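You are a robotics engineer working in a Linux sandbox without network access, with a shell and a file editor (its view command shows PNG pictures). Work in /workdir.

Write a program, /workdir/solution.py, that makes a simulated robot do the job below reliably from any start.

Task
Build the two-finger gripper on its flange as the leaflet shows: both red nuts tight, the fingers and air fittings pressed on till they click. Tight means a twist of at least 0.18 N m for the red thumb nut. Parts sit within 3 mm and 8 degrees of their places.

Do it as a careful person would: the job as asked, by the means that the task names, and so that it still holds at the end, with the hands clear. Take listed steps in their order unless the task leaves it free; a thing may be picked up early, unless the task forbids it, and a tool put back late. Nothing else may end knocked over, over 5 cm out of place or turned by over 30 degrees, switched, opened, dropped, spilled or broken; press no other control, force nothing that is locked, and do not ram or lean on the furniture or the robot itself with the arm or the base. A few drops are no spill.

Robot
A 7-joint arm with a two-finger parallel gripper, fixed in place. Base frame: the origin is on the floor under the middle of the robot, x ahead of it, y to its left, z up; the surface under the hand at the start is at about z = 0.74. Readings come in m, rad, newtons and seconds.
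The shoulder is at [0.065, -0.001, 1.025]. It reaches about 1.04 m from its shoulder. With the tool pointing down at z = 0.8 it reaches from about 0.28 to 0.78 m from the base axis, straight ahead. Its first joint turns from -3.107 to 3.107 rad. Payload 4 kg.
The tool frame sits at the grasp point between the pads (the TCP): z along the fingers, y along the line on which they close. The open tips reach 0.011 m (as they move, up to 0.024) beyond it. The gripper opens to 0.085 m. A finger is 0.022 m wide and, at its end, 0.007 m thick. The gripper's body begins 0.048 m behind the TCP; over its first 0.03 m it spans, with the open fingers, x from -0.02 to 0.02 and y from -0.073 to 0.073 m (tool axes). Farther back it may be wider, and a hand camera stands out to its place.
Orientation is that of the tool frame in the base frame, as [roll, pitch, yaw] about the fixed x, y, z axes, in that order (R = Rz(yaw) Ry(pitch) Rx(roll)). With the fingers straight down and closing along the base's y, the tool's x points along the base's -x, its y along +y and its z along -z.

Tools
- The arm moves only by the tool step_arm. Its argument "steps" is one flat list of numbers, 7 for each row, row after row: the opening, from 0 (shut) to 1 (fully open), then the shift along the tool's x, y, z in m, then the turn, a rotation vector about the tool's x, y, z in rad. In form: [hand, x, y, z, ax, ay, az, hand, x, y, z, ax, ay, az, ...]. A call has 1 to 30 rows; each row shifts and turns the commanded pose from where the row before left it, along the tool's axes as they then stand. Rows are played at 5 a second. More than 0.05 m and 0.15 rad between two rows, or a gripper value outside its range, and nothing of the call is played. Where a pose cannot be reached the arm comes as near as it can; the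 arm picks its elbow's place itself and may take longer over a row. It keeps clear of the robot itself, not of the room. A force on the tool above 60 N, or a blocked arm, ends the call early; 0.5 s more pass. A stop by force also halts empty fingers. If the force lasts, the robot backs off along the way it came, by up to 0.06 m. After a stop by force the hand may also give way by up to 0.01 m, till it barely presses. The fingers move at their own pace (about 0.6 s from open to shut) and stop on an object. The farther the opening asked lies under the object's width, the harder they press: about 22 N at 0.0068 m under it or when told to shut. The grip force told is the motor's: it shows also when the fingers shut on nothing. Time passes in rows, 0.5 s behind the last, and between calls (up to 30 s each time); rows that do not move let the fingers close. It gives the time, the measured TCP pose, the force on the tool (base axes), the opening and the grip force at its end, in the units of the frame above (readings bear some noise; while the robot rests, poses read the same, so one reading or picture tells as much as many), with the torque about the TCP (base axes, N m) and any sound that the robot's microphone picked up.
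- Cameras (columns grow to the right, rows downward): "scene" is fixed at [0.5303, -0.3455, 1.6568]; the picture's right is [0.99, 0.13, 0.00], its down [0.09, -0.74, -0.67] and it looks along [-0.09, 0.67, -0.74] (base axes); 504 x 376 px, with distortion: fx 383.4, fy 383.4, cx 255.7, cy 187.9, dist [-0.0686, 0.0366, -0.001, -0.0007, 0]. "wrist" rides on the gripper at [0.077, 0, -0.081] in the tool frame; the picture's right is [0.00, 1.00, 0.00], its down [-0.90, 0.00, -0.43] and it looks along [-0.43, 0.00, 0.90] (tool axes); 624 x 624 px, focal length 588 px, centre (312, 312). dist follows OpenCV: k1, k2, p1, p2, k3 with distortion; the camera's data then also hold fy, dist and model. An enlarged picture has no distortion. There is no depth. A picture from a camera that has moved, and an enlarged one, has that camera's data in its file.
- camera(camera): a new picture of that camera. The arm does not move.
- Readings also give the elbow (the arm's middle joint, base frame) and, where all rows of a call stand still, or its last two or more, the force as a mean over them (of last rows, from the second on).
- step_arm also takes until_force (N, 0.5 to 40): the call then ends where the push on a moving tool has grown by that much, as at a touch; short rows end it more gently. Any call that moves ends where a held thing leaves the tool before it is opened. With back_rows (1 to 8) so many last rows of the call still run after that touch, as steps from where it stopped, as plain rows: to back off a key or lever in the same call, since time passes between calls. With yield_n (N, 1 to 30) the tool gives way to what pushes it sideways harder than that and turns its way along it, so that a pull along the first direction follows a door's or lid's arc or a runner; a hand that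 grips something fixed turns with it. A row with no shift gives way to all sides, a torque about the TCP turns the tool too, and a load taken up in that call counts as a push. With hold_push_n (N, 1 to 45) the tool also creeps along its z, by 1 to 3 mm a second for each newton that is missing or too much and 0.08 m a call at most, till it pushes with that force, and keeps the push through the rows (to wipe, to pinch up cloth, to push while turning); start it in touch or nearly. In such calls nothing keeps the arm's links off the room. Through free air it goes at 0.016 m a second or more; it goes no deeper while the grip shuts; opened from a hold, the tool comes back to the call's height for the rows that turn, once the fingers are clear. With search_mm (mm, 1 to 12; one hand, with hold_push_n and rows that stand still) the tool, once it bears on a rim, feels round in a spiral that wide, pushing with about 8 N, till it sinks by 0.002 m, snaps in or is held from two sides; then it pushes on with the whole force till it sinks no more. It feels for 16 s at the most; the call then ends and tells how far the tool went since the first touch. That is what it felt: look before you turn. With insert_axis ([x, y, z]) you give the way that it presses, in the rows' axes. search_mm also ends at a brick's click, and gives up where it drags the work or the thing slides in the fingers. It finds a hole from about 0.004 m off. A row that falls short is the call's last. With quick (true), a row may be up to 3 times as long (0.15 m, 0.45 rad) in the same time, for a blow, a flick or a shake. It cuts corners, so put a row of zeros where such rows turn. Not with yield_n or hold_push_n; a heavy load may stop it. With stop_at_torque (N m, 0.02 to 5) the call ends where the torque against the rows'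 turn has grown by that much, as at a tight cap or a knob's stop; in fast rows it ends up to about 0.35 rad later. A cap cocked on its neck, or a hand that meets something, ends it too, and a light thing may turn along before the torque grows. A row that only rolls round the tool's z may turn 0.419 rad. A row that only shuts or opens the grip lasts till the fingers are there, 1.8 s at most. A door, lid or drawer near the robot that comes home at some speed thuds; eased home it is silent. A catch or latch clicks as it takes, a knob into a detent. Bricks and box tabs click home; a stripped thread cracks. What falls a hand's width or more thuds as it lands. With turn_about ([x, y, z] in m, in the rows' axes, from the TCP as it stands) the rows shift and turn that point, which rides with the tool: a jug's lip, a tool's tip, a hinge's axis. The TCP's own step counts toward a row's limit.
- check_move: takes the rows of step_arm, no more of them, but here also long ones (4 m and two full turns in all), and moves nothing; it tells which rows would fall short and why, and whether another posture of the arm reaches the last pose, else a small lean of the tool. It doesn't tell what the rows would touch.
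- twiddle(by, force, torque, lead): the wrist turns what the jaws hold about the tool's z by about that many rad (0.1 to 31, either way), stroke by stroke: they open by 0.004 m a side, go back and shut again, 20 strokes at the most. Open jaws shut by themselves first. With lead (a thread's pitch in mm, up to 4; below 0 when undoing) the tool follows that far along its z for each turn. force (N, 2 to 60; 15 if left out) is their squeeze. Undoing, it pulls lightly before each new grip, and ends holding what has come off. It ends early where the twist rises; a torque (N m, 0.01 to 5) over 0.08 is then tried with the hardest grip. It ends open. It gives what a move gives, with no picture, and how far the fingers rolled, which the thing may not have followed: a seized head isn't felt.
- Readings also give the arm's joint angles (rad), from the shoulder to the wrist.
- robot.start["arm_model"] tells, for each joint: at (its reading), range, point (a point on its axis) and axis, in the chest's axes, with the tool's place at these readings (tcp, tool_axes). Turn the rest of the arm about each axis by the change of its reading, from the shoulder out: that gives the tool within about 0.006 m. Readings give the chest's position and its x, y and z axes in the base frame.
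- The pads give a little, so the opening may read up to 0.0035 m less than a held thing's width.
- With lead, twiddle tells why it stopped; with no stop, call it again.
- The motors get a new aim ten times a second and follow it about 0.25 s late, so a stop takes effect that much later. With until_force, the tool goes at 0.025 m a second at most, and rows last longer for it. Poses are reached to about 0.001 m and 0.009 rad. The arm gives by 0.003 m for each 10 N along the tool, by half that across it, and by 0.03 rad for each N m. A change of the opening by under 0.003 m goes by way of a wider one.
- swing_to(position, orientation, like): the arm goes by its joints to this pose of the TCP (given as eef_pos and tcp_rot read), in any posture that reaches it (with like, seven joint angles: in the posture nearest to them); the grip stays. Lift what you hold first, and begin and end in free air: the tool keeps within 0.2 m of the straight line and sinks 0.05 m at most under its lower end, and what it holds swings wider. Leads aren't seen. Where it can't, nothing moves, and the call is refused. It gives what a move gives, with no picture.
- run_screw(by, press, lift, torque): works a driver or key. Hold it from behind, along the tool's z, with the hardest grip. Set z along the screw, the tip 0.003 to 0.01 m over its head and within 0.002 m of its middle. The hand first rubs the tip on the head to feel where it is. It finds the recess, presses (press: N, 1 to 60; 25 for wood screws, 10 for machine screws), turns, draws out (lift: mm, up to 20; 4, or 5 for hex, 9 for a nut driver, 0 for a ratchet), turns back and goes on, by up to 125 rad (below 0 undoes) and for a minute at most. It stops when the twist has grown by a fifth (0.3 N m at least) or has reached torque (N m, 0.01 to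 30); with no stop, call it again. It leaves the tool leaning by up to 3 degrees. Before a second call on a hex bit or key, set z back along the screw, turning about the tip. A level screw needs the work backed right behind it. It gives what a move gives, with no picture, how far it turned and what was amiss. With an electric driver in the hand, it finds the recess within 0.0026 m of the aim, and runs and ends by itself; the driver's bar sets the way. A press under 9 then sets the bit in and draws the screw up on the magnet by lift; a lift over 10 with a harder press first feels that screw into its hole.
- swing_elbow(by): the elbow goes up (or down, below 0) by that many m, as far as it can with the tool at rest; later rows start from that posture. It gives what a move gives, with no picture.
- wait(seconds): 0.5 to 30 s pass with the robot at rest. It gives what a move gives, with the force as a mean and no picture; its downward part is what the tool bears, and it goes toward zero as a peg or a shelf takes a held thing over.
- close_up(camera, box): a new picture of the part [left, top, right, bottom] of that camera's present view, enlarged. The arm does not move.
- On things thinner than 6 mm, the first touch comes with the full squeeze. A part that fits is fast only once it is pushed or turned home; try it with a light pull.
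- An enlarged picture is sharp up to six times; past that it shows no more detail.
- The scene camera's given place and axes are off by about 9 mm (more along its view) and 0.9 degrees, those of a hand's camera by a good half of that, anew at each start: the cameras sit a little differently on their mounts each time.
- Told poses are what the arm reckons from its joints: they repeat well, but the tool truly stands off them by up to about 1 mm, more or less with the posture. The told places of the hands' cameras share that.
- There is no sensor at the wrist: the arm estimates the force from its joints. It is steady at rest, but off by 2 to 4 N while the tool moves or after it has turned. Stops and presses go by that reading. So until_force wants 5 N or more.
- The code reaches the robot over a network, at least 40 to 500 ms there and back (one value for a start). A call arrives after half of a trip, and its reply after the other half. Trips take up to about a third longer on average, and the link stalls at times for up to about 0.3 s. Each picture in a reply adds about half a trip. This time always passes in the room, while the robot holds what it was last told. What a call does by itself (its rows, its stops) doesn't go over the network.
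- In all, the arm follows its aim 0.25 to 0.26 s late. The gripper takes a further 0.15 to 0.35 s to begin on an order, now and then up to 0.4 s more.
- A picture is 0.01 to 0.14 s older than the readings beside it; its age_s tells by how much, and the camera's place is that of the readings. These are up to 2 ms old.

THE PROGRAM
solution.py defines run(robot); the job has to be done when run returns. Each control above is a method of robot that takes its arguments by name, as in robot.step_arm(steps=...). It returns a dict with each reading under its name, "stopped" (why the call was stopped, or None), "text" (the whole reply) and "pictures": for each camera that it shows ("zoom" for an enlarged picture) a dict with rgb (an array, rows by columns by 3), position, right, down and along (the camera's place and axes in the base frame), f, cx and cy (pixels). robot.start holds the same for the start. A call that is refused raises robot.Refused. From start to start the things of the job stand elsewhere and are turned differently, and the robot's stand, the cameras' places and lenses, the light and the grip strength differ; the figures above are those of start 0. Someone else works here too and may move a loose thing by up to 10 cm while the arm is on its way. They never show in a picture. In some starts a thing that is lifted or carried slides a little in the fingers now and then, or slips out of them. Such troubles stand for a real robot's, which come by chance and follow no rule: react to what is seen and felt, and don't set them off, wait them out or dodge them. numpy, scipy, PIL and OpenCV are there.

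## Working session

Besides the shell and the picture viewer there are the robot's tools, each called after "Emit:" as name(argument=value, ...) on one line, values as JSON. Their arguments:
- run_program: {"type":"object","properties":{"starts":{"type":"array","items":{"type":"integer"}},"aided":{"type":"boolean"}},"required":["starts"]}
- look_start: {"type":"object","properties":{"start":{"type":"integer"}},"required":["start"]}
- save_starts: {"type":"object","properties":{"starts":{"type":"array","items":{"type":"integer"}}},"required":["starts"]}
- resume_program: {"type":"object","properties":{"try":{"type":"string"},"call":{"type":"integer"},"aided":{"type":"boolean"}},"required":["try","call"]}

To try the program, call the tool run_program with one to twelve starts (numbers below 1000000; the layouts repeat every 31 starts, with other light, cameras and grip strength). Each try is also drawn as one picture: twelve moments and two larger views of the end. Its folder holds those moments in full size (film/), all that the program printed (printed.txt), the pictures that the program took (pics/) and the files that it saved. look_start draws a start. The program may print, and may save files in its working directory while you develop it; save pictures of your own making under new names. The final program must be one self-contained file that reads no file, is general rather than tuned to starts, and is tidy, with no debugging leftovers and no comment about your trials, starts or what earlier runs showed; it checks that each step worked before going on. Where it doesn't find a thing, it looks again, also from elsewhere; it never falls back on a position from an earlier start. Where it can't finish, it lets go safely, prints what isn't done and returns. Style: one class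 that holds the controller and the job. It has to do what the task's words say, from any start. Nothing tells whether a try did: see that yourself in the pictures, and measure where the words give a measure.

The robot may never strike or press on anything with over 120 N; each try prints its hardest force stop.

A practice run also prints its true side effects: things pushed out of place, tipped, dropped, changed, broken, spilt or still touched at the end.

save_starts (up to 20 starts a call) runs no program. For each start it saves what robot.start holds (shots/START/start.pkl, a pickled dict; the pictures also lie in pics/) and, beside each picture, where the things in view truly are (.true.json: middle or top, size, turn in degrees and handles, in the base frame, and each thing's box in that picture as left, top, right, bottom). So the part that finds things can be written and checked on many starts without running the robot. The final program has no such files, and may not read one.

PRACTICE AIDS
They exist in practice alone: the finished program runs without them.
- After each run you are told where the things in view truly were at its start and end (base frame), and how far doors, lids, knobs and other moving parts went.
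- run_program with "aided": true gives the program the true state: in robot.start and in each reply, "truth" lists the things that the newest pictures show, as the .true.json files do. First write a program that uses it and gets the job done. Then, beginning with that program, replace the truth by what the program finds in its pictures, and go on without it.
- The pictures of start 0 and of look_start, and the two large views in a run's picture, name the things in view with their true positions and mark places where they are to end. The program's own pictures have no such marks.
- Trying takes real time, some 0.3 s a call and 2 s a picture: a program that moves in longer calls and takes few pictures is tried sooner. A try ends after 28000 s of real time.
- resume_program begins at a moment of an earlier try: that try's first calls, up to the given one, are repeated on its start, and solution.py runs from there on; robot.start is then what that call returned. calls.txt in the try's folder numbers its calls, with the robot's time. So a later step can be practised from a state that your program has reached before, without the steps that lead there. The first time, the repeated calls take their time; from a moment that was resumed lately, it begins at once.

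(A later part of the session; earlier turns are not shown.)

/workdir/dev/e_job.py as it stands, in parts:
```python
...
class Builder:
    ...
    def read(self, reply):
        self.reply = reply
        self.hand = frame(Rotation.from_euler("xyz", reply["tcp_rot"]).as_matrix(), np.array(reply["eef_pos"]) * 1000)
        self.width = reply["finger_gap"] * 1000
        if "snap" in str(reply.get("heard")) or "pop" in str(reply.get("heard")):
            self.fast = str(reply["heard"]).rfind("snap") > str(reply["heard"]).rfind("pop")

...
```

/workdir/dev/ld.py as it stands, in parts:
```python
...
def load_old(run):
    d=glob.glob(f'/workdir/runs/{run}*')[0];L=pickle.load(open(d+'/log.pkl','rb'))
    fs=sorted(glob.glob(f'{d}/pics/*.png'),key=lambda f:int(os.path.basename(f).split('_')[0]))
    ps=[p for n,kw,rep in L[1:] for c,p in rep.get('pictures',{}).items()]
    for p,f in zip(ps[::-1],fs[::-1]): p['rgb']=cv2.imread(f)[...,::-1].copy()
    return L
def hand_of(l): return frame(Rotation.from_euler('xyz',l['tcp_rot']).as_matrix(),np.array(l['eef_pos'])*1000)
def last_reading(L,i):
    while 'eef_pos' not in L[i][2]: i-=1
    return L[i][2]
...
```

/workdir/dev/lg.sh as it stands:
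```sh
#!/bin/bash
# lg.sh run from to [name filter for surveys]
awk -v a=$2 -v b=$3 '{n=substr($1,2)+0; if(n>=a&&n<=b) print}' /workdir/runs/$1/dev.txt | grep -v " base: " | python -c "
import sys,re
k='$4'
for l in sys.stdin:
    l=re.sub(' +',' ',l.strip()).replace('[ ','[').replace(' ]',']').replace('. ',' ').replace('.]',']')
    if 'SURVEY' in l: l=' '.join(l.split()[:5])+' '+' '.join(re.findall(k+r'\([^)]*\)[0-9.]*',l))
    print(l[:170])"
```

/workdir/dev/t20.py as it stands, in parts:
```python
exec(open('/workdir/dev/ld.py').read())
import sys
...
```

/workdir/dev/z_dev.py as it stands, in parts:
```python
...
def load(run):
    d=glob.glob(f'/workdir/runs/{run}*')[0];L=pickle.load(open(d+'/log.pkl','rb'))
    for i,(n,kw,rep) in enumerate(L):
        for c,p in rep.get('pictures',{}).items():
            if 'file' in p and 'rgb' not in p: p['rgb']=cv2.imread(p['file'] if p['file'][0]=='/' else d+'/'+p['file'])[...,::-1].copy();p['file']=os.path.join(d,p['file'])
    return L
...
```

Emit:
run_program(starts=[8,9,10,11,12,13,14,3])

```text
start 8: the program ran to its end; ended at 1043 s after 416 calls; force stops 0; side effects: none; picture: runs/028_start8/film.png
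truly, at the start (base frame, m): gripper housing middle [0.249, 0.627, 0.749], turned -123.0 degrees; brass pinion middle [0.459, 0.127, 0.746], turned -169.0 degrees; gripper cover middle [0.735, 0.272, 0.744], turned 37.0 degrees; toothed rack middle [0.505, 0.438, 0.755], turned 178.0 degrees; dowel pin middle [0.244, 0.345, 0.75], turned -139.0 degrees; finger tip middle [0.641, 0.401, 0.749], turned 96.0 degrees; toothed rack middle [0.456, 0.529, 0.755], turned 22.0 degrees; dowel pin middle [0.27, 0.376, 0.75], turned 125.0 degrees; finger tip middle [0.288, 0.324, 0.749], turned -68.0 degrees; jaw sensor middle [0.334, 0.511, 0.757], turned -32.0 degrees; snap-on finger middle [0.43, 0.236, 0.764], turned 176.0 degrees; red thumb nut middle [0.567, 0.224, 0.747], turned -178.0 degrees; air fitting middle [0.186, 0.375, 0.754], turned -128.0 degrees; snap-on finger middle [0.586, 0.476, 0.764], turned 61.0 degrees; red thumb nut middle [0.611, 0.063, 0.747], turned -52.0 degrees; air fitting middle [0.338, 0.273, 0.754], turned 5.0 degrees
truly, at the end (base frame, m): gripper housing middle [0.391, 0.392, 0.765], turned -45.0 degrees; gripper cover middle [0.401, 0.401, 0.778], turned -45.0 degrees; toothed rack middle [0.386, 0.394, 0.777], turned 135.0 degrees; dowel pin middle [0.431, 0.372, 0.772], turned -145.0 degrees; finger tip middle [0.383, 0.42, 0.83], turned 45.0 degrees; toothed rack middle [0.417, 0.41, 0.777], turned -45.0 degrees; dowel pin middle [0.371, 0.431, 0.772], turned 138.0 degrees; finger tip middle [0.42, 0.384, 0.83], turned -45.0 degrees; jaw sensor middle [0.371, 0.371, 0.779], turned -50.0 degrees; snap-on finger middle [0.377, 0.413, 0.807], turned 135.0 degrees; red thumb nut middle [0.353, 0.449, 0.789], turned -178.0 degrees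; air fitting middle [0.347, 0.395, 0.781], turned -165.0 degrees; snap-on finger middle [0.426, 0.39, 0.807], turned -45.0 degrees; red thumb nut middle [0.449, 0.353, 0.789], turned -51.0 degrees; air fitting middle [0.395, 0.347, 0.781], turned 15.0 degrees; gripper leaflet middle [0.619, 0.619, 0.873], turned -45.0 degrees
miss housing 4.4; miss finger 7.9; END t 1042.7 calls 416 built 16

start 9: the program ran to its end; ended at 1220 s after 492 calls; force stops 0; side effects: none; picture: runs/028_start9/film.png
truly, at the start (base frame, m): gripper housing middle [0.379, 0.49, 0.749], turned 53.0 degrees; brass pinion middle [0.663, 0.272, 0.746], turned -162.0 degrees; gripper cover middle [0.718, 0.097, 0.744], turned -106.0 degrees; toothed rack middle [0.267, 0.551, 0.755], turned -112.0 degrees; dowel pin middle [0.171, 0.388, 0.75], turned 53.0 degrees; finger tip middle [0.463, 0.196, 0.749], turned 83.0 degrees; toothed rack middle [0.543, 0.412, 0.755], turned -42.0 degrees; dowel pin middle [0.247, 0.498, 0.75], turned -128.0 degrees; finger tip middle [0.555, 0.045, 0.749], turned 172.0 degrees; jaw sensor middle [0.365, 0.327, 0.757], turned -72.0 degrees; snap-on finger middle [0.394, 0.251, 0.764], turned 80.0 degrees; red thumb nut middle [0.603, 0.253, 0.747], turned -175.0 degrees; air fitting middle [0.364, 0.677, 0.754], turned 130.0 degrees; snap-on finger middle [0.477, 0.111, 0.764], turned -17.0 degrees; red thumb nut middle [0.591, 0.348, 0.747], turned 90.0 degrees; air fitting middle [0.389, 0.181, 0.754], turned -111.0 degrees
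truly, at the end (base frame, m): gripper housing middle [0.462, 0.32, 0.765], turned -45.0 degrees; gripper cover middle [0.472, 0.33, 0.778], turned 135.0 degrees; toothed rack middle [0.488, 0.337, 0.777], turned -45.0 degrees; dowel pin middle [0.501, 0.3, 0.772], turned 19.0 degrees; finger tip middle [0.454, 0.348, 0.83], turned 135.0 degrees; toothed rack middle [0.456, 0.322, 0.777], turned 135.0 degrees; dowel pin middle [0.442, 0.36, 0.772], turned -158.0 degrees; finger tip middle [0.491, 0.312, 0.83], turned -135.0 degrees; jaw sensor middle [0.442, 0.3, 0.779], turned -69.0 degrees; snap-on finger middle [0.447, 0.341, 0.807], turned 135.0 degrees; red thumb nut middle [0.52, 0.282, 0.789], turned 156.0 degrees; air fitting middle [0.417, 0.324, 0.781], turned 135.0 degrees; snap-on finger middle [0.497, 0.318, 0.807], turned -45.0 degrees; red thumb nut middle [0.424, 0.378, 0.789], turned 83.0 degrees; air fitting middle [0.465, 0.275, 0.781], turned -105.0 degrees; gripper leaflet middle [0.657, 0.564, 0.873], turned -44.0 degrees
Step 2, pinion: the fingers did not close on it
miss rack 11.3; Step 4, rack: it slipped out of the fingers
miss rack 12.9; Not seen in place at the end: sensor.
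END t 1219.5 calls 492 built 16

start 10: the program ran to its end; ended at 929 s after 401 calls; force stops 0; side effects: none; picture: runs/028_start10/film.png
truly, at the start (base frame, m): gripper housing middle [0.409, 0.516, 0.749], turned -159.0 degrees; brass pinion middle [0.714, 0.278, 0.746], turned 104.0 degrees; gripper cover middle [0.677, -0.04, 0.744], turned 127.0 degrees; toothed rack middle [0.569, 0.403, 0.755], turned 119.0 degrees; finger tip middle [0.491, 0.122, 0.749], turned -53.0 degrees; toothed rack middle [0.512, 0.398, 0.755], turned 119.0 degrees; dowel pin middle [0.463, 0.141, 0.75], turned -110.0 degrees; finger tip middle [0.715, 0.13, 0.749], turned -134.0 degrees; jaw sensor middle [0.639, 0.243, 0.757], turned -124.0 degrees; snap-on finger middle [0.599, 0.061, 0.764], turned 58.0 degrees; red thumb nut middle [0.596, 0.136, 0.747], turned 177.0 degrees; air fitting middle [0.379, 0.264, 0.754], turned 21.0 degrees; snap-on finger middle [0.673, 0.345, 0.764], turned 126.0 degrees; red thumb nut middle [0.424, 0.223, 0.747], turned 35.0 degrees; air fitting middle [0.39, 0.182, 0.754], turned 72.0 degrees; parts block middle [0.256, 0.376, 0.747], turned -45.0 degrees
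truly, at the end (base frame, m): gripper housing middle [0.498, 0.286, 0.765], turned -45.0 degrees; gripper cover middle [0.507, 0.295, 0.778], turned 135.0 degrees; toothed rack middle [0.491, 0.287, 0.777], turned 135.0 degrees; dowel pin middle [0.537, 0.266, 0.772], turned 127.0 degrees; finger tip middle [0.526, 0.277, 0.83], turned -46.0 degrees; toothed rack middle [0.524, 0.303, 0.777], turned -45.0 degrees; dowel pin middle [0.478, 0.325, 0.772], turned -62.0 degrees; finger tip middle [0.489, 0.313, 0.83], turned -135.0 degrees; jaw sensor middle [0.477, 0.265, 0.779], turned -94.0 degrees; snap-on finger middle [0.533, 0.283, 0.807], turned -44.0 degrees; red thumb nut middle [0.459, 0.343, 0.789], turned 163.0 degrees; air fitting middle [0.501, 0.241, 0.781], turned 15.0 degrees; snap-on finger middle [0.482, 0.307, 0.807], turned 135.0 degrees; red thumb nut middle [0.555, 0.247, 0.789], turned 2.0 degrees; air fitting middle [0.453, 0.289, 0.78], turned 75.0 degrees; parts block middle [0.256, 0.376, 0.747], turned -45.0 degrees
miss rack 11.7; END t 929.4 calls 401 built 16

start 11: the program ran to its end; ended at 1173 s after 492 calls; force stops 0; side effects: none; picture: runs/028_start11/film.png
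truly, at the start (base frame, m): gripper housing middle [0.446, 0.574, 0.749], turned 55.0 degrees; brass pinion middle [0.786, 0.337, 0.746], turned -139.0 degrees; gripper cover middle [0.85, 0.235, 0.744], turned -24.0 degrees; toothed rack middle [0.432, 0.277, 0.755], turned -122.0 degrees; dowel pin middle [0.289, 0.368, 0.75], turned -82.0 degrees; finger tip middle [0.551, 0.218, 0.749], turned 15.0 degrees; toothed rack middle [0.496, 0.263, 0.755], turned 13.0 degrees; dowel pin middle [0.297, 0.551, 0.75], turned 20.0 degrees; finger tip middle [0.697, 0.293, 0.749], turned 0.0 degrees; jaw sensor middle [0.227, 0.469, 0.757], turned 130.0 degrees; snap-on finger middle [0.611, 0.205, 0.764], turned 142.0 degrees; red thumb nut middle [0.766, 0.149, 0.747], turned 85.0 degrees; air fitting middle [0.649, 0.468, 0.754], turned 79.0 degrees; snap-on finger middle [0.679, 0.206, 0.764], turned 18.0 degrees; red thumb nut middle [0.588, 0.067, 0.747], turned 31.0 degrees; air fitting middle [0.501, 0.448, 0.754], turned -111.0 degrees
truly, at the end (base frame, m): gripper housing middle [0.569, 0.356, 0.765], turned -45.0 degrees; gripper cover middle [0.578, 0.366, 0.778], turned 135.0 degrees; toothed rack middle [0.594, 0.373, 0.777], turned -44.0 degrees; dowel pin middle [0.608, 0.336, 0.772], turned -106.0 degrees; finger tip middle [0.597, 0.347, 0.83], turned 45.0 degrees; toothed rack middle [0.563, 0.358, 0.777], turned 135.0 degrees; dowel pin middle [0.548, 0.395, 0.772], turned 25.0 degrees; finger tip middle [0.56, 0.384, 0.83], turned 45.0 degrees; jaw sensor middle [0.548, 0.336, 0.779], turned 111.0 degrees; snap-on finger middle [0.554, 0.378, 0.807], turned 135.0 degrees; red thumb nut middle [0.53, 0.414, 0.789], turned 88.0 degrees; air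 fitting middle [0.572, 0.311, 0.781], turned 75.0 degrees; snap-on finger middle [0.604, 0.354, 0.807], turned -45.0 degrees; red thumb nut middle [0.626, 0.317, 0.789], turned 15.0 degrees; air fitting middle [0.524, 0.359, 0.781], turned -165.0 degrees; gripper leaflet middle [0.824, 0.535, 0.873], turned -41.0 degrees
Step 3, rack: it is not where it was seen
END t 1172.5 calls 492 built 16

start 12: the program ran to its end; ended at 930 s after 400 calls; force stops 0; side effects: none; picture: runs/028_start12/film.png
truly, at the start (base frame, m): gripper housing middle [0.211, 0.664, 0.749], turned -135.0 degrees; brass pinion middle [0.408, 0.251, 0.746], turned -96.0 degrees; gripper cover middle [0.497, 0.115, 0.744], turned -18.0 degrees; toothed rack middle [0.214, 0.544, 0.755], turned -152.0 degrees; dowel pin middle [0.105, 0.571, 0.75], turned -63.0 degrees; finger tip middle [0.231, 0.263, 0.749], turned -28.0 degrees; toothed rack middle [0.318, 0.583, 0.755], turned 30.0 degrees; dowel pin middle [0.24, 0.377, 0.75], turned -20.0 degrees; finger tip middle [0.609, 0.303, 0.749], turned 50.0 degrees; jaw sensor middle [0.401, 0.458, 0.757], turned -122.0 degrees; snap-on finger middle [0.559, 0.289, 0.764], turned -138.0 degrees; red thumb nut middle [0.171, 0.487, 0.747], turned -105.0 degrees; air fitting middle [0.318, 0.248, 0.754], turned -12.0 degrees; snap-on finger middle [0.464, 0.434, 0.764], turned 153.0 degrees; red thumb nut middle [0.494, 0.385, 0.747], turned -13.0 degrees; air fitting middle [0.052, 0.404, 0.754], turned -25.0 degrees
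truly, at the end (base frame, m): gripper housing middle [0.321, 0.391, 0.765], turned -45.0 degrees; gripper cover middle [0.331, 0.401, 0.778], turned 135.0 degrees; toothed rack middle [0.347, 0.409, 0.777], turned -45.0 degrees; dowel pin middle [0.36, 0.371, 0.772], turned -98.0 degrees; finger tip middle [0.349, 0.383, 0.83], turned -45.0 degrees; toothed rack middle [0.315, 0.393, 0.777], turned 135.0 degrees; dowel pin middle [0.301, 0.431, 0.772], turned 2.0 degrees; finger tip middle [0.313, 0.419, 0.83], turned 134.0 degrees; jaw sensor middle [0.3, 0.37, 0.779], turned -119.0 degrees; snap-on finger middle [0.355, 0.389, 0.807], turned -45.0 degrees; red thumb nut middle [0.378, 0.353, 0.789], turned -164.0 degrees; air fitting middle [0.276, 0.395, 0.781], turned -165.0 degrees; snap-on finger middle [0.306, 0.412, 0.807], turned 135.0 degrees; red thumb nut middle [0.282, 0.449, 0.789], turned -37.0 degrees; air fitting middle [0.324, 0.347, 0.781], turned -45.0 degrees; gripper leaflet middle [0.567, 0.563, 0.873], turned -47.0 degrees
END t 930.0 calls 400 built 16

start 13: the program ran to its end; ended at 1275 s after 692 calls; force stops 0; side effects: none; picture: runs/028_start13/film.png
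truly, at the start (base frame, m): gripper housing middle [0.448, 0.485, 0.749], turned 45.0 degrees; brass pinion middle [0.584, 0.436, 0.746], turned -16.0 degrees; gripper cover middle [0.781, 0.24, 0.744], turned -52.0 degrees; toothed rack middle [0.507, 0.149, 0.755], turned -72.0 degrees; dowel pin middle [0.555, 0.565, 0.75], turned 14.0 degrees; finger tip middle [0.623, 0.154, 0.749], turned -82.0 degrees; toothed rack middle [0.386, 0.295, 0.755], turned -145.0 degrees; dowel pin middle [0.494, 0.233, 0.75], turned 151.0 degrees; finger tip middle [0.825, 0.347, 0.749], turned 34.0 degrees; jaw sensor middle [0.355, 0.497, 0.757], turned -165.0 degrees; snap-on finger middle [0.562, 0.169, 0.764], turned 54.0 degrees; red thumb nut middle [0.665, 0.403, 0.747], turned 22.0 degrees; air fitting middle [0.391, 0.557, 0.754], turned 43.0 degrees; snap-on finger middle [0.643, 0.228, 0.764], turned 75.0 degrees; red thumb nut middle [0.712, 0.095, 0.747], turned -45.0 degrees; air fitting middle [0.412, 0.225, 0.754], turned -80.0 degrees
truly, at the end (base frame, m): gripper housing middle [0.533, 0.321, 0.765], turned -45.0 degrees; gripper cover middle [0.542, 0.33, 0.778], turned -45.0 degrees; toothed rack middle [0.526, 0.323, 0.777], turned 135.0 degrees; dowel pin middle [0.513, 0.36, 0.772], turned -6.0 degrees; finger tip middle [0.623, 0.154, 0.749], turned -82.0 degrees; toothed rack middle [0.558, 0.338, 0.777], turned -45.0 degrees; dowel pin middle [0.572, 0.301, 0.772], turned 161.0 degrees; finger tip middle [0.825, 0.347, 0.749], turned 34.0 degrees; jaw sensor middle [0.355, 0.497, 0.757], turned -165.0 degrees; snap-on finger middle [0.562, 0.169, 0.764], turned 54.0 degrees; red thumb nut middle [0.59, 0.282, 0.79], turned -172.0 degrees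; air fitting middle [0.391, 0.557, 0.754], turned 43.0 degrees; snap-on finger middle [0.643, 0.228, 0.764], turned 75.0 degrees; red thumb nut middle [0.787, 0.096, 0.747], turned -38.0 degrees; air fitting middle [0.412, 0.225, 0.754], turned -80.0 degrees; gripper leaflet middle [0.712, 0.598, 0.873], turned -44.0 degrees
Step 8, nut: the fingers did not close on it
Step 8, nut: it slipped out of the fingers
Step 8, nut: stopped in row 1: the held thing left the tool; the commanded pose is now the measured one
Step 8, nut: stopped in row 4: the held thing left the tool; the commanded pose is now the measured one
Step 8, nut: stopped in row 4: the held thing left the tool; the commanded pose is now the measured one
Step 8, nut: stopped in row 4: the held thing left the tool; the commanded pose is now the measured one
Step 8, nut: stopped in row 4: the held thing left the tool; the commanded pose is now the measured one
Step 8, nut: stopped in row 4: the held thing left the tool; the commanded pose is now the measured one
Step 8, nut: stopped in row 4: the held thing left the tool; the commanded pose is now the measured one
Step 8, nut: stopped in row 4: the held thing left the tool; the commanded pose is now the measured one
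Stopped: the nut could not be fitted. Parts not fitted: nut, nut, finger, finger, tip, tip, fitting, fitting, sensor.
END t 1274.6 calls 692 built 7

start 14: the program ran to its end; ended at 992 s after 444 calls; force stops 0; side effects: none; picture: runs/028_start14/film.png
truly, at the start (base frame, m): gripper housing middle [0.282, 0.666, 0.749], turned 53.0 degrees; brass pinion middle [0.365, 0.283, 0.746], turned 24.0 degrees; gripper cover middle [0.624, 0.286, 0.744], turned -29.0 degrees; toothed rack middle [0.444, 0.531, 0.755], turned 124.0 degrees; dowel pin middle [0.029, 0.563, 0.75], turned 88.0 degrees; finger tip middle [0.573, 0.133, 0.749], turned 33.0 degrees; toothed rack middle [0.28, 0.514, 0.755], turned -23.0 degrees; dowel pin middle [0.128, 0.584, 0.75], turned -71.0 degrees; finger tip middle [0.422, 0.21, 0.749], turned -33.0 degrees; jaw sensor middle [0.477, 0.483, 0.757], turned -178.0 degrees; snap-on finger middle [0.513, 0.177, 0.764], turned -99.0 degrees; red thumb nut middle [0.554, 0.007, 0.747], turned -127.0 degrees; air fitting middle [0.131, 0.392, 0.754], turned 36.0 degrees; snap-on finger middle [0.354, 0.216, 0.764], turned -122.0 degrees; red thumb nut middle [0.481, 0.274, 0.747], turned 98.0 degrees; air fitting middle [0.155, 0.602, 0.754], turned -150.0 degrees
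truly, at the end (base frame, m): gripper housing middle [0.392, 0.392, 0.765], turned -45.0 degrees; gripper cover middle [0.401, 0.401, 0.778], turned -45.0 degrees; toothed rack middle [0.417, 0.409, 0.777], turned -45.0 degrees; dowel pin middle [0.431, 0.371, 0.772], turned 52.0 degrees; finger tip middle [0.42, 0.383, 0.83], turned 45.0 degrees; toothed rack middle [0.386, 0.394, 0.777], turned 135.0 degrees; dowel pin middle [0.372, 0.431, 0.772], turned -89.0 degrees; finger tip middle [0.384, 0.42, 0.83], turned -45.0 degrees; jaw sensor middle [0.371, 0.37, 0.779], turned -172.0 degrees; snap-on finger middle [0.426, 0.39, 0.807], turned -45.0 degrees; red thumb nut middle [0.449, 0.353, 0.789], turned -117.0 degrees; air fitting middle [0.395, 0.347, 0.781], turned 15.0 degrees; snap-on finger middle [0.377, 0.413, 0.807], turned 135.0 degrees; red thumb nut middle [0.353, 0.449, 0.789], turned 93.0 degrees; air fitting middle [0.347, 0.395, 0.781], turned -165.0 degrees; gripper leaflet middle [0.635, 0.568, 0.873], turned -47.0 degrees
Step 1, housing: the fingers did not close on it
miss rack 12.8; END t 991.7 calls 444 built 16

start 3: the program ran to its end; ended at 1127 s after 414 calls; force stops 0; side effects: none; picture: runs/028_start3/film.png
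truly, at the start (base frame, m): gripper housing middle [0.385, 0.607, 0.749], turned -164.0 degrees; brass pinion middle [0.368, 0.447, 0.746], turned 50.0 degrees; gripper cover middle [0.643, 0.026, 0.744], turned -60.0 degrees; toothed rack middle [0.531, 0.554, 0.755], turned -116.0 degrees; dowel pin middle [0.421, 0.316, 0.75], turned 160.0 degrees; finger tip middle [0.673, 0.425, 0.749], turned 17.0 degrees; toothed rack middle [0.313, 0.494, 0.755], turned -76.0 degrees; dowel pin middle [0.355, 0.331, 0.75], turned -76.0 degrees; finger tip middle [0.75, 0.193, 0.749], turned -148.0 degrees; jaw sensor middle [0.453, 0.171, 0.757], turned -42.0 degrees; snap-on finger middle [0.551, 0.489, 0.764], turned 43.0 degrees; red thumb nut middle [0.504, 0.227, 0.747], turned -73.0 degrees; air fitting middle [0.364, 0.256, 0.754], turned 128.0 degrees; snap-on finger middle [0.749, 0.049, 0.764], turned -143.0 degrees; red thumb nut middle [0.685, 0.362, 0.747], turned -97.0 degrees; air fitting middle [0.241, 0.548, 0.754], turned 82.0 degrees
truly, at the end (base frame, m): gripper housing middle [0.498, 0.356, 0.765], turned -45.0 degrees; gripper cover middle [0.508, 0.366, 0.778], turned -45.0 degrees; toothed rack middle [0.524, 0.373, 0.777], turned -44.0 degrees; dowel pin middle [0.478, 0.395, 0.772], turned 170.0 degrees; finger tip middle [0.527, 0.347, 0.83], turned 45.0 degrees; toothed rack middle [0.492, 0.358, 0.777], turned 135.0 degrees; dowel pin middle [0.537, 0.336, 0.772], turned -93.0 degrees; finger tip middle [0.489, 0.384, 0.83], turned -135.0 degrees; jaw sensor middle [0.477, 0.336, 0.779], turned -11.0 degrees; snap-on finger middle [0.483, 0.377, 0.807], turned 135.0 degrees; red thumb nut middle [0.555, 0.317, 0.789], turned -107.0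 degrees; air fitting middle [0.501, 0.311, 0.781], turned 135.0 degrees; snap-on finger middle [0.533, 0.354, 0.807], turned -45.0 degrees; red thumb nut middle [0.459, 0.414, 0.789], turned -103.0 degrees; air fitting middle [0.453, 0.359, 0.781], turned 75.0 degrees; parts block middle [0.256, 0.447, 0.747], turned -45.0 degrees
END t 1126.4 calls 414 built 16
```

```bash
cd /workdir; dev/lg.sh 028_start13 190 460 nut
```

```text
#193 PLAN cover t 314.4 at [700 -3 740] up 1.00 cost 0.3/3.4 gap 68 pt (0, 0, 6.2) lean 0/0 roll 60/-77
#197 guess cover[0.96, 0.92, 0.56]: score 0.96 n 166 d [0.78 -0.19 -0.05] [0 -0 -0.1]
#197 loose cover[(0.95,596),(0.95,565)]: score 0.95 n 596 d [0.8 -0.13 -0] [0 -0 -0.1]
#201 picked gap 58.0 force 21.9
#204 held cover: score 0.98 n 568 d [-0.24 0.05 0.23] [0 0.1 0.1]
#206 INSERT cover aside [0 0] height 0.49 clicked False shift [0 0] off [-0.21 0.28] F [0.2, 0.5, 0.6]
#210 built cover: score 0.99 n 560 d [0.05 -0.02 0.1] [0.1 0 0]
#210 PLAN nut t 347.3 at [711 95 740] up 1.00 cost 0.0/0.1 gap 35.4 pt (0, 0, 11) lean 0/0 roll 6/4
#213 guess nut[0.95, 0.95, 0.53, 0.79, 0.42]: score 0.95 n 134 d [0.88 0.04 0] [0 -0 -0.6]
#214 loose nut[(0.78,492),(0.78,492),(0.49,434)]: score 0.78 n 492 d [0.88 0.02 0] [-0 -0 -0.4]
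#217 RECOVER
#249 SURVEY 1 cpu 7 nut(786,96)0.96 nut(664,402)0.95
#249 PLAN nut t 402.6 at [664 402 740] up 1.00 cost 3.0/6.1 gap 35.4 pt (0, 0, 11) lean 15/15 roll -1/13 PARK
#252 guess nut[0.93, 0.95, 0.58, 0.71, 0.36]: score 0.95 n 137 d [0.31 0.2 -0.01] [0 0 12.4]
#253 loose nut[(0.78,502),(0.78,510)]: score 0.78 n 502 d [0.23 0.21 -0.01] [0 0 -0.2]
#257 picked gap 25.6 force 21.8
#261 held nut: score 0.83 n 490 d [0.63 0.01 -0.01] [-0.2 -0.7 0]
#262 RECOVER
#294 SURVEY 2 cpu 9 nut(421,453)0.96 nut(786,96)0.96
#294 PLAN nut t 472.0 at [421 453 740] up 1.00 cost 0.0/0.1 gap 35.4 pt (0, 0, 11) lean 0/0 roll -3/4
#297 guess nut[0.94, 0.94, 0.51, 0.79, 0.43]: score 0.94 n 127 d [0.36 -0.09 0] [0 -0 -1.3]
#298 loose nut[(0.79,492),(0.79,492),(0.5,436)]: score 0.79 n 492 d [0.34 -0.1 0.01] [0 -0 -0.9]
#302 picked gap 26.0 force 22.0
#306 held nut: score 0.86 n 492 d [0.08 -0.01 -0.04] [0.3 0.1 0]
#308 INSERT nut aside [0 0] height 6.92 clicked False shift [0 0] off [0.66 0.3] F [0.3, -1.3, -1.2]
#311 t 671.9 heard None stop the grip shut on nothing gap 0.0 at [591 283 821] F [0.2, -0.9, 3.2]
#312 t 672.8 heard None stop stopped in row 1: the held thing left the tool; the commanded pose is now the measured one gap 0.0 at [591 283 821] F [-0.6, -1.8, -0.7]
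#312 RECOVER
#344 FIND PROPPED faint []
#353 propped nut: score 0.00 n 0 d [0 0 -15.4] [0 0 0]
#362 propped nut: score 0.93 n 424 d [10.31 3.68 -7.98] [-0.1 0.3 -0.1]
#362 SURVEY 3 cpu 16 nut(786,96)0.97 nut(589,281 PROPPED z782)
#362 PLAN nut t 748.8 at [589 281 782] up 1.00 cost 0.2/3.2 gap 35.4 pt (0, 0, 11) lean 0/0 roll -26/-71
#365 guess nut[0.89]: score 0.89 n 134 d [0.75 0.32 0.94] [-0.3 -0.2 -1]
#366 loose nut[(0.78,492)]: score 0.78 n 492 d [0.76 0.31 0.93] [-0 -0.3 0.3]
#370 t 763.3 heard None stop stopped in row 4: the held thing left the tool; the commanded pose is now the measured one gap 0.0 at [592 284 837] F [0.0, 0.2, 0.3]
#370 RECOVER
#402 FIND PROPPED faint []
#411 propped nut: score 0.92 n 419 d [-3.85 -10.15 -7.35] [-0.1 -0.1 -2.8]
#411 SURVEY 4 cpu 13 nut(786,96)0.96 nut(590,282 PROPPED z782)
#411 PLAN nut t 825.5 at [590 282 782] up 1.00 cost 0.3/3.0 gap 35.4 pt (0, 0, 11) lean 0/0 roll 17/-56
#414 guess nut[0.86]: score 0.86 n 129 d [0.17 0.49 -0.31] [-0.1 0.7 -1.2]
#415 loose nut[(0.8,492)]: score 0.80 n 492 d [0.45 0.78 0.39] [0.7 0.3 -0.8]
#419 t 839.7 heard None stop stopped in row 4: the held thing left the tool; the commanded pose is now the measured one gap 0.0 at [590 284 836] F [-1.1, -1.0, 0.3]
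#419 RECOVER
#451 FIND PROPPED faint [[875 -219 753]]
#460 propped nut: score 0.49 n 517 d [2.3 -1.42 -13.73] [103.7 51.8 -102]
```

```bash
cd /workdir/dev; cat > tx.py <<'E'
exec(open('/workdir/dev/ld.py').read())
L=load(sys.argv[1])
for i in range(int(sys.argv[2]),int(sys.argv[3])+1):
    n,kw,rep=L[i];print(i,n,{k:v for k,v in kw.items() if k!='steps'},len(kw.get('steps',[]))//7,'|',rep.get('text',str(rep))[:int(sys.argv[4]) if len(sys.argv)>4 else 900].replace('\n',' / '))
E
python tx.py 028_start13 307 312 1500; grep -h "twiddle" ../runs/028_start*/calls.txt | head -80 | cut -c1-150
```

```text
307 step_arm {} 5 | t: 501.6 / eef_pos: [0.5894, 0.2819, 0.8233] / tcp_rot: [3.141, 0.0, 0.525] / ft_force: [0.3, 0.3, 0.7] / mean force: [0.53, 0.07, 0.35] / ft_torque: [0.05, -0.01, -0.03] / finger_gap: 0.026 / finger_force: 21.6 / joint angles: [0.269, 0.948, -0.468, 1.189, 0.424, 1.101, -0.232] / elbow: [0.3889, 0.084, 1.2731] / joints allow a turn about the tool's z of: [3.665, -3.665] / chest position: [0.0001, 0.0, 1.0249] / chest axes: [[1.0, 0.0, 0.0], [0.0, 1.0, 0.0], [0.0, 0.0, 1.0]]
308 step_arm {'until_force': 8.0} 15 | t: 504.8 / eef_pos: [0.5898, 0.2819, 0.8187] / tcp_rot: [3.138, 0.004, 0.52] / ft_force: [0.3, -1.3, -1.2] / ft_torque: [0.19, 0.0, 0.06] / finger_gap: 0.026 / finger_force: 21.7 / joint angles: [0.272, 0.955, -0.463, 1.185, 0.424, 1.098, -0.237] / elbow: [0.3908, 0.086, 1.27] / joints allow a turn about the tool's z of: [3.665, -3.665] / chest position: [0.0001, 0.0, 1.0249] / chest axes: [[1.0, 0.0, 0.0], [0.0, 1.0, 0.0], [0.0, 0.0, 1.0]] / stopped in row 12: the force on the tool changed by as much as was asked; the commanded pose now lies on the row's line, as far along as the tool got
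309 twiddle {'by': 31, 'force': 15, 'torque': 0.25, 'lead': 1.0} 0 | t: 568.4 / eef_pos: [0.5901, 0.2817, 0.8176] / tcp_rot: [3.138, 0.002, -2.803] / ft_force: [-3.4, 1.4, 0.1] / mean force: [-3.41, 1.12, 0.48] / ft_torque: [-0.11, -0.33, 0.02] / finger_gap: 0.0388 / finger_force: 0.1 / joint angles: [0.78, 0.955, 0.623, 1.225, -0.56, 1.127, -2.929] / elbow: [0.3099, 0.2379, 1.265] / chest position: [0.0001, 0.0, 1.0249] / chest axes: [[1.0, 0.0, 0.0], [0.0, 1.0, 0.0], [0.0, 0.0, 1.0]] / fingers rolled: 15.882 / strokes: 6
310 twiddle {'by': 31, 'force': 15, 'torque': 0.25, 'lead': 1.0} 0 | t: 627.6 / eef_pos: [0.5896, 0.2817, 0.8177] / tcp_rot: [-3.135, 0.002, -2.812] / ft_force: [-3.2, 0.2, 0.3] / mean force: [-2.83, 0.27, 0.57] / ft_torque: [-0.06, -0.3, 0.03] / finger_gap: 0.0388 / finger_force: 0.2 / joint angles: [0.806, 0.965, 0.667, 1.225, -0.586, 1.14, -2.925] / elbow: [0.306, 0.246, 1.2609] / chest position: [0.0001, 0.0, 1.0249] / chest axes: [[1.0, 0.0, 0.0], [0.0, 1.0, 0.0], [0.0, 0.0, 1.0]] / fingers rolled: 12.566 / strokes: 5
311 twiddle {'by': 31, 'force': 15, 'torque': 0.25, 'lead': 1.0} 0 | t: 671.9 / eef_pos: [0.5908, 0.2833, 0.8206] / tcp_rot: [3.131, 0.002, 0.328] / ft_force: [0.2, -0.9, 3.2] / mean force: [-0.18, -1.12, 0.14] / ft_torque: [0.34, 0.13, -0.01] / finger_gap: 0.0 / finger_force: 16.9 / joint angles: [0.456, 0.904, -0.077, 1.189, 0.08, 1.054, -0.215] / elbow: [0.3589, 0.141, 1.2849] / chest position: [-0.0, 0.0, 1.0249] / chest axes: [[1.0, 0.0, 0.0001], [0.0, 1.0, 0.0], [-0.0001, 0.0, 1.0]] / fingers rolled: 6.283 / strokes: 3 / stopped: the grip shut on nothing
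312 step_arm {} 1 | t: 672.8 / eef_pos: [0.5908, 0.2831, 0.8206] / tcp_rot: [3.133, 0.003, 0.328] / ft_force: [-0.6, -1.8, -0.7] / mean force: [-0.31, -1.04, 3.27] / ft_torque: [0.29, 0.03, 0.03] / finger_gap: 0.0 / finger_force: 17.8 / joint angles: [0.456, 0.906, -0.077, 1.185, 0.08, 1.059, -0.215] / elbow: [0.3589, 0.14, 1.285] / joints allow a turn about the tool's z of: [3.316, -3.84] / chest position: [0.0001, 0.0, 1.0249] / chest axes: [[1.0, 0.0, 0.0], [0.0, 1.0, 0.0], [0.0, 0.0, 1.0]] / stopped in row 1: the held thing left the tool; the commanded pose is now the measured one
200 368.0 s twiddle
201 440.2 s twiddle
202 488.8 s twiddle
223 579.0 s twiddle
224 651.1 s twiddle
225 699.9 s twiddle
231 450.8 s twiddle
232 523.1 s twiddle
233 572.4 s twiddle
270 693.5 s twiddle
271 766.1 s twiddle
272 816.4 s twiddle
196 364.5 s twiddle
197 424.0 s twiddle
198 486.3 s twiddle
222 578.5 s twiddle
223 637.7 s twiddle
224 690.9 s twiddle
309 568.4 s twiddle
310 627.6 s twiddle
311 671.9 s twiddle
241 430.0 s twiddle
242 489.2 s twiddle
243 543.1 s twiddle
264 635.0 s twiddle
265 706.9 s twiddle
266 755.5 s twiddle
197 449.3 s twiddle
198 521.8 s twiddle
199 571.8 s twiddle
243 713.0 s twiddle
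244 785.4 s twiddle
245 826.5 s twiddle
206 427.8 s twiddle
207 499.9 s twiddle
208 539.9 s twiddle
229 637.6 s twiddle
230 697.3 s twiddle
231 759.7 s twiddle
291 598.1 s twiddle
292 670.1 s twiddle
293 719.5 s twiddle
314 815.4 s twiddle
315 887.8 s twiddle
316 936.8 s twiddle
```

```bash
cd /workdir/dev; cat > tw.py <<'E'
exec(open('/workdir/dev/ld.py').read())
for d in sorted(glob.glob('/workdir/runs/'+sys.argv[1]+'*')):
    L=pickle.load(open(d+'/log.pkl','rb'));print(d[-11:])
    for i,(n,kw,rep) in enumerate(L):
        if n=='twiddle':
            p=last_reading(L,i-1);h0,h=hand_of(p),hand_of(rep)
            print(' ',i,'j7 %.2f'%p['joint angles'][6],'z0 %.1f'%h0[2,3],'d',np.round(h[:3,3]-h0[:3,3],1),'gap %.1f'%(rep['finger_gap']*1000),rep.get('fingers rolled',rep.get('fingers_rolled')),rep['text'].split('fingers rolled:')[-1].replace('\n',' / ')[:150])
E
python tw.py 028
```

```text
028_start10
  200 j7 -0.24 z0 818.4 d [-0.1  0.  -2.6] gap 38.4 16.057  16.057 / strokes: 6
  201 j7 -2.97 z0 815.8 d [-0.8 -0.1 -1.8] gap 38.4 15.708  15.708 / strokes: 6
  202 j7 -2.96 z0 814.0 d [ 0.9  0.2 -0.7] gap 38.4 6.51  6.51 / strokes: 5 / stopped: the twist at the wrist rose to the torque asked for
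  223 j7 -0.26 z0 818.9 d [-0.4  0.2 -2.2] gap 38.4 15.882  15.882 / strokes: 6
  224 j7 -2.98 z0 816.7 d [-0.9 -0.1 -1.2] gap 38.4 15.708  15.708 / strokes: 6
  225 j7 -3.00 z0 815.5 d [0.5 0.1 0.3] gap 38.4 6.51  6.51 / strokes: 5 / stopped: the twist at the wrist rose to the torque asked for
028_start11
  231 j7 0.05 z0 817.8 d [-1.6 -0.7 -3. ] gap 38.5 15.708  15.708 / strokes: 6
  232 j7 -2.84 z0 814.8 d [ 0.3  0.4 -2.2] gap 38.5 15.708  15.708 / strokes: 6
  233 j7 -2.88 z0 812.6 d [ 0.4  0.2 -1.4] gap 38.5 6.51  6.51 / strokes: 5 / stopped: the twist at the wrist rose to the torque asked for
  270 j7 0.01 z0 818.0 d [-0.9  0.2 -2.2] gap 38.5 15.708  15.708 / strokes: 6
  271 j7 -2.78 z0 815.8 d [ 0.1 -0.7 -1.7] gap 38.5 15.708  15.708 / strokes: 6
  272 j7 -2.79 z0 814.1 d [-0.1  0.2 -0.4] gap 38.5 6.51  6.51 / strokes: 5 / stopped: the twist at the wrist rose to the torque asked for
028_start12
  196 j7 -0.72 z0 818.7 d [-0.2 -0.4 -2.2] gap 39.3 16.057  16.057 / strokes: 6
  197 j7 -3.01 z0 816.5 d [ 0.3  0.1 -0.5] gap 38.4 12.566  12.566 / strokes: 5
  198 j7 -2.99 z0 816.0 d [ 0.4  0.2 -1.1] gap 38.4 9.652  9.652 / strokes: 6 / stopped: the twist at the wrist rose to the torque asked for
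  222 j7 -0.22 z0 817.0 d [-0.4 -0.4 -1. ] gap 38.4 16.057  16.057 / strokes: 6
  223 j7 -3.04 z0 816.0 d [-0.2  0.3 -0.9] gap 38.4 12.566  12.566 / strokes: 5
  224 j7 -3.05 z0 815.1 d [-0.1  0.  -0.9] gap 38.4 8.849  8.849 / strokes: 5 / stopped: the twist at the wrist rose to the torque asked for
028_start13
  309 j7 -0.24 z0 818.7 d [ 0.3 -0.2 -1.1] gap 38.8 15.882  15.882 / strokes: 6
  310 j7 -2.93 z0 817.6 d [-0.5  0.   0.1] gap 38.8 12.566  12.566 / strokes: 5
  311 j7 -2.92 z0 817.7 d [1.2 1.6 2.9] gap 0.0 6.283  6.283 / strokes: 3 / stopped: the grip shut on nothing
028_start14
  241 j7 -0.36 z0 818.7 d [-1.  -0.7 -2.8] gap 38.4 16.057  16.057 / strokes: 6
  242 j7 -2.97 z0 815.9 d [ 1.   0.4 -1.2] gap 38.1 12.566  12.566 / strokes: 5
  243 j7 -2.96 z0 814.7 d [ 0.1  0.1 -2.3] gap 38.4 8.831  8.831 / strokes: 5 / stopped: the twist at the wrist rose to the torque asked for
  264 j7 -0.70 z0 819.0 d [-0.4  1.  -2.6] gap 38.1 15.882  15.882 / strokes: 6
  265 j7 -3.06 z0 816.4 d [-0.4 -0.6 -2.9] gap 38.1 15.708  15.708 / strokes: 6
  266 j7 -3.06 z0 813.5 d [-0.5 -0.8 -0.7] gap 38.1 6.51  6.51 / strokes: 5 / stopped: the twist at the wrist rose to the torque asked for
/028_start3
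  198 j7 -0.17 z0 818.2 d [-1.5 -1.1 -1.8] gap 38.4 15.882  15.882 / strokes: 6
  199 j7 -2.95 z0 816.4 d [-0.5  0.1 -2.9] gap 38.4 15.708  15.708 / strokes: 6
  200 j7 -2.95 z0 813.5 d [ 0.1  0.2 -1.6] gap 38.4 6.493  6.493 / strokes: 5 / stopped: the twist at the wrist rose to the torque asked for
  244 j7 -0.14 z0 818.1 d [ 0.1 -0.7 -1.9] gap 39.2 15.882  15.882 / strokes: 6
  245 j7 -2.95 z0 816.2 d [-0.8 -0.3 -2.7] gap 38.4 15.708  15.708 / strokes: 6
  246 j7 -2.95 z0 813.5 d [ 0.8  0.4 -0.4] gap 38.4 5.777  5.777 / strokes: 4 / stopped: the twist at the wrist rose to the torque asked for
/028_start8
  206 j7 -0.23 z0 818.1 d [-0.1  0.4 -2.5] gap 39.6 16.057  16.057 / strokes: 6
  207 j7 -2.96 z0 815.6 d [-0.3  0.1 -2. ] gap 38.4 15.708  15.708 / strokes: 6
  208 j7 -2.95 z0 813.6 d [ 0.   0.3 -1.2] gap 38.4 5.62  5.62 / strokes: 4 / stopped: the twist at the wrist rose to the torque asked for
  229 j7 -0.30 z0 818.1 d [-0.6 -0.1 -1.6] gap 38.4 15.882  15.882 / strokes: 6
  230 j7 -3.05 z0 816.5 d [ 0.4 -0.4 -1. ] gap 38.4 12.566  12.566 / strokes: 5
  231 j7 -3.05 z0 815.5 d [-0.5  0.2 -1.5] gap 38.4 9.652  9.652 / strokes: 6 / stopped: the twist at the wrist rose to the torque asked for
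/028_start9
  291 j7 -0.44 z0 818.2 d [-0.4  0.8 -2.1] gap 38.5 16.057  16.057 / strokes: 6
  292 j7 -3.04 z0 816.1 d [ 0.7 -0.2 -2.9] gap 38.5 15.533  15.533 / strokes: 6
  293 j7 -2.86 z0 813.2 d [ 0.8 -0.2 -1. ] gap 38.5 6.51  6.51 / strokes: 5 / stopped: the twist at the wrist rose to the torque asked for
  314 j7 -0.15 z0 818.9 d [-1.2  0.  -3. ] gap 39.3 16.057  16.057 / strokes: 6
  315 j7 -3.00 z0 815.9 d [ 0.5  0.1 -2.8] gap 38.5 15.708  15.708 / strokes: 6
  316 j7 -3.01 z0 813.1 d [ 0.8 -0.3 -0.5] gap 38.5 6.51  6.51 / strokes: 5 / stopped: the twist at the wrist rose to the torque asked for
```

```bash
cd /workdir; grep -n -E "INSERT|stop " runs/028_start8/dev.txt | cut -c1-170 | head -60; dev/lg.sh 028_start9 470 500 sensor
```

```text
10:#61 INSERT housing aside push 12 height 4.80 clicked False shift [0. 0.] off [0.01 0.07] F [-2.4, -1.9, -3.6]
11:#62 INSERT housing aside push 18 height 4.40 clicked False shift [0. 0.] off [-0.07  0.04] F [-1.1, -0.7, -2.7]
12:#63 INSERT housing aside [0. 0.] height 4.40 clicked False shift [0. 0.] off [0.07 0.04] F [-1.0, -1.1, 0.3]
16:#69 INSERT housing aside [-0.5  0. ] height 0.41 clicked False shift [-0.5  0. ] off [0.49 0.56] F [-1.0, -1.4, -3.1]
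25:#87 INSERT pinion aside [0. 0.] height 6.77 clicked False shift [0. 0.] off [-0.28 -0.38] F [-0.7, 0.6, 0.1]
35:#107 INSERT rack aside [0. 0.] height -0.27 clicked False shift [-0.05 -0.35] off [-0.89  0.31] F [0.4, 0.0, 3.2]
45:#128 INSERT rack aside [0. 0.] height 0.37 clicked False shift [0.2  0.35] off [-0.46 -0.12] F [-2.4, -1.9, 3.8]
57:#151 INSERT dowel aside [0. 0.] height 2.20 clicked False shift [0. 0.] off [-0.3   0.19] F [0.9, 1.0, -0.2]
66:#170 INSERT dowel aside [0. 0.] height 1.99 clicked False shift [0. 0.] off [-0.18  0.18] F [-0.8, 1.1, 0.3]
75:#187 INSERT cover aside [0. 0.] height 0.32 clicked False shift [0. 0.] off [-0.09  0.  ] F [-1.6, -0.5, 1.5]
84:#205 INSERT nut aside [0. 0.] height 6.29 clicked False shift [0. 0.] off [ 0.09 -0.23] F [-0.8, -0.9, -0.8]
85:#208   t 539.9 heard None stop the twist at the wrist rose to the torque asked for gap 38.4 at [449. 353. 812.] F [2.8, 1.4, -1.3]
94:#228 INSERT nut aside [0. 0.] height 6.16 clicked False shift [0. 0.] off [-0.05 -0.73] F [0.8, -0.3, 0.5]
95:#231   t 759.7 heard None stop the twist at the wrist rose to the torque asked for gap 38.4 at [353. 449. 814.] F [-1.7, 1.2, 1.4]
107:#256 INSERT finger aside [0. 0.] height 7.92 clicked False shift [-0.68  1.08] off [-0.02  0.67] F [-0.6, 1.9, -1.0]
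111:#263   t 812.1 heard snap stop None gap 15.9 at [419. 383. 830.] F [-2.0, -2.9, 5.9]
112:#263 INSERT finger aside [ 0.  -0.4] height -0.78 clicked True shift [-0.66  1.59] off [ 0.24 -1.34] F [-2.0, -2.9, 5.9]
124:#287   t 850.1 heard snap stop None gap 15.9 at [383. 419. 829.] F [-0.9, -1.1, 4.8]
125:#287 INSERT finger aside [0. 0.] height -0.23 clicked True shift [0.48 0.25] off [ 0.12 -0.53] F [-0.9, -1.1, 4.8]
135:#307 INSERT tip aside [0. 0.] height 0.31 clicked False shift [-0.8   1.24] off [-0.34 -0.6 ] F [-1.3, -1.1, 2.4]
145:#327 INSERT tip aside [0. 0.] height 0.54 clicked False shift [0.53 0.35] off [-0.36  0.97] F [0.5, -0.8, 4.4]
157:#349   t 950.0 heard snap stop stopped in row 14: the force on the tool changed by as much as was asked; the commanded pose now lies on the row's line, as far along a
158:#349 INSERT fitting aside [0. 0.] height -0.28 clicked True shift [0. 0.] off [0.18 0.13] F [0.4, -0.3, -0.2]
167:#368   t 981.4 heard snap stop None gap 15.9 at [346. 395. 801.] F [-1.6, -2.3, 6.2]
168:#368 INSERT fitting aside [0. 0.] height 0.05 clicked True shift [0. 0.] off [-0.47 -0.02] F [-1.6, -2.3, 6.2]
177:#387 INSERT sensor aside [0. 0.] height 0.44 clicked False shift [0. 0.] off [0.05 0.31] F [-1.0, 0.8, 3.4]
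#472 built cover: score 0.93 n 906 d [-0.08 0.07 0.08] [-0.6 -0.1 0]
#473 built nut: score 0.83 n 369 d [-0.58 -0.68 -0.02] [-0.2 -0.4 -0]
#474 built nut: score 0.78 n 438 d [-0.16 -0.69 0.29] [0.4 1 0]
#475 built finger: score 0.91 n 652 d [-0.2 -0.76 -0.03] [0.8 0.3 0.2]
#476 built finger: score 0.91 n 640 d [-0.21 -0.65 1.72] [0.6 0 -0.2]
#477 built tip: score 1.00 n 438 d [-0.2 -0.56 0.87] [0.1 0.2 0.1]
#478 built tip: score 1.00 n 438 d [-0.12 -0.71 0.85] [0.1 0.2 0.1]
#479 built fitting: score 0.95 n 648 d [-0.14 0.04 0.75] [0.4 -0 -0.1]
#480 built fitting: score 0.97 n 466 d [-0.16 -0.32 1.29] [0.5 -0.1 0.1]
#481 built sensor: score 0.97 n 444 d [-1.24 -1.32 2.35] [0.4 0.1 -0]
#485 built sensor: score 0.96 n 448 d [0.91 -1.25 1.92] [0.4 0.3 -0]
#489 built sensor: score 0.94 n 562 d [-0.13 0.55 1.68] [-0 0.2 -0]
#489 RECOVER
```

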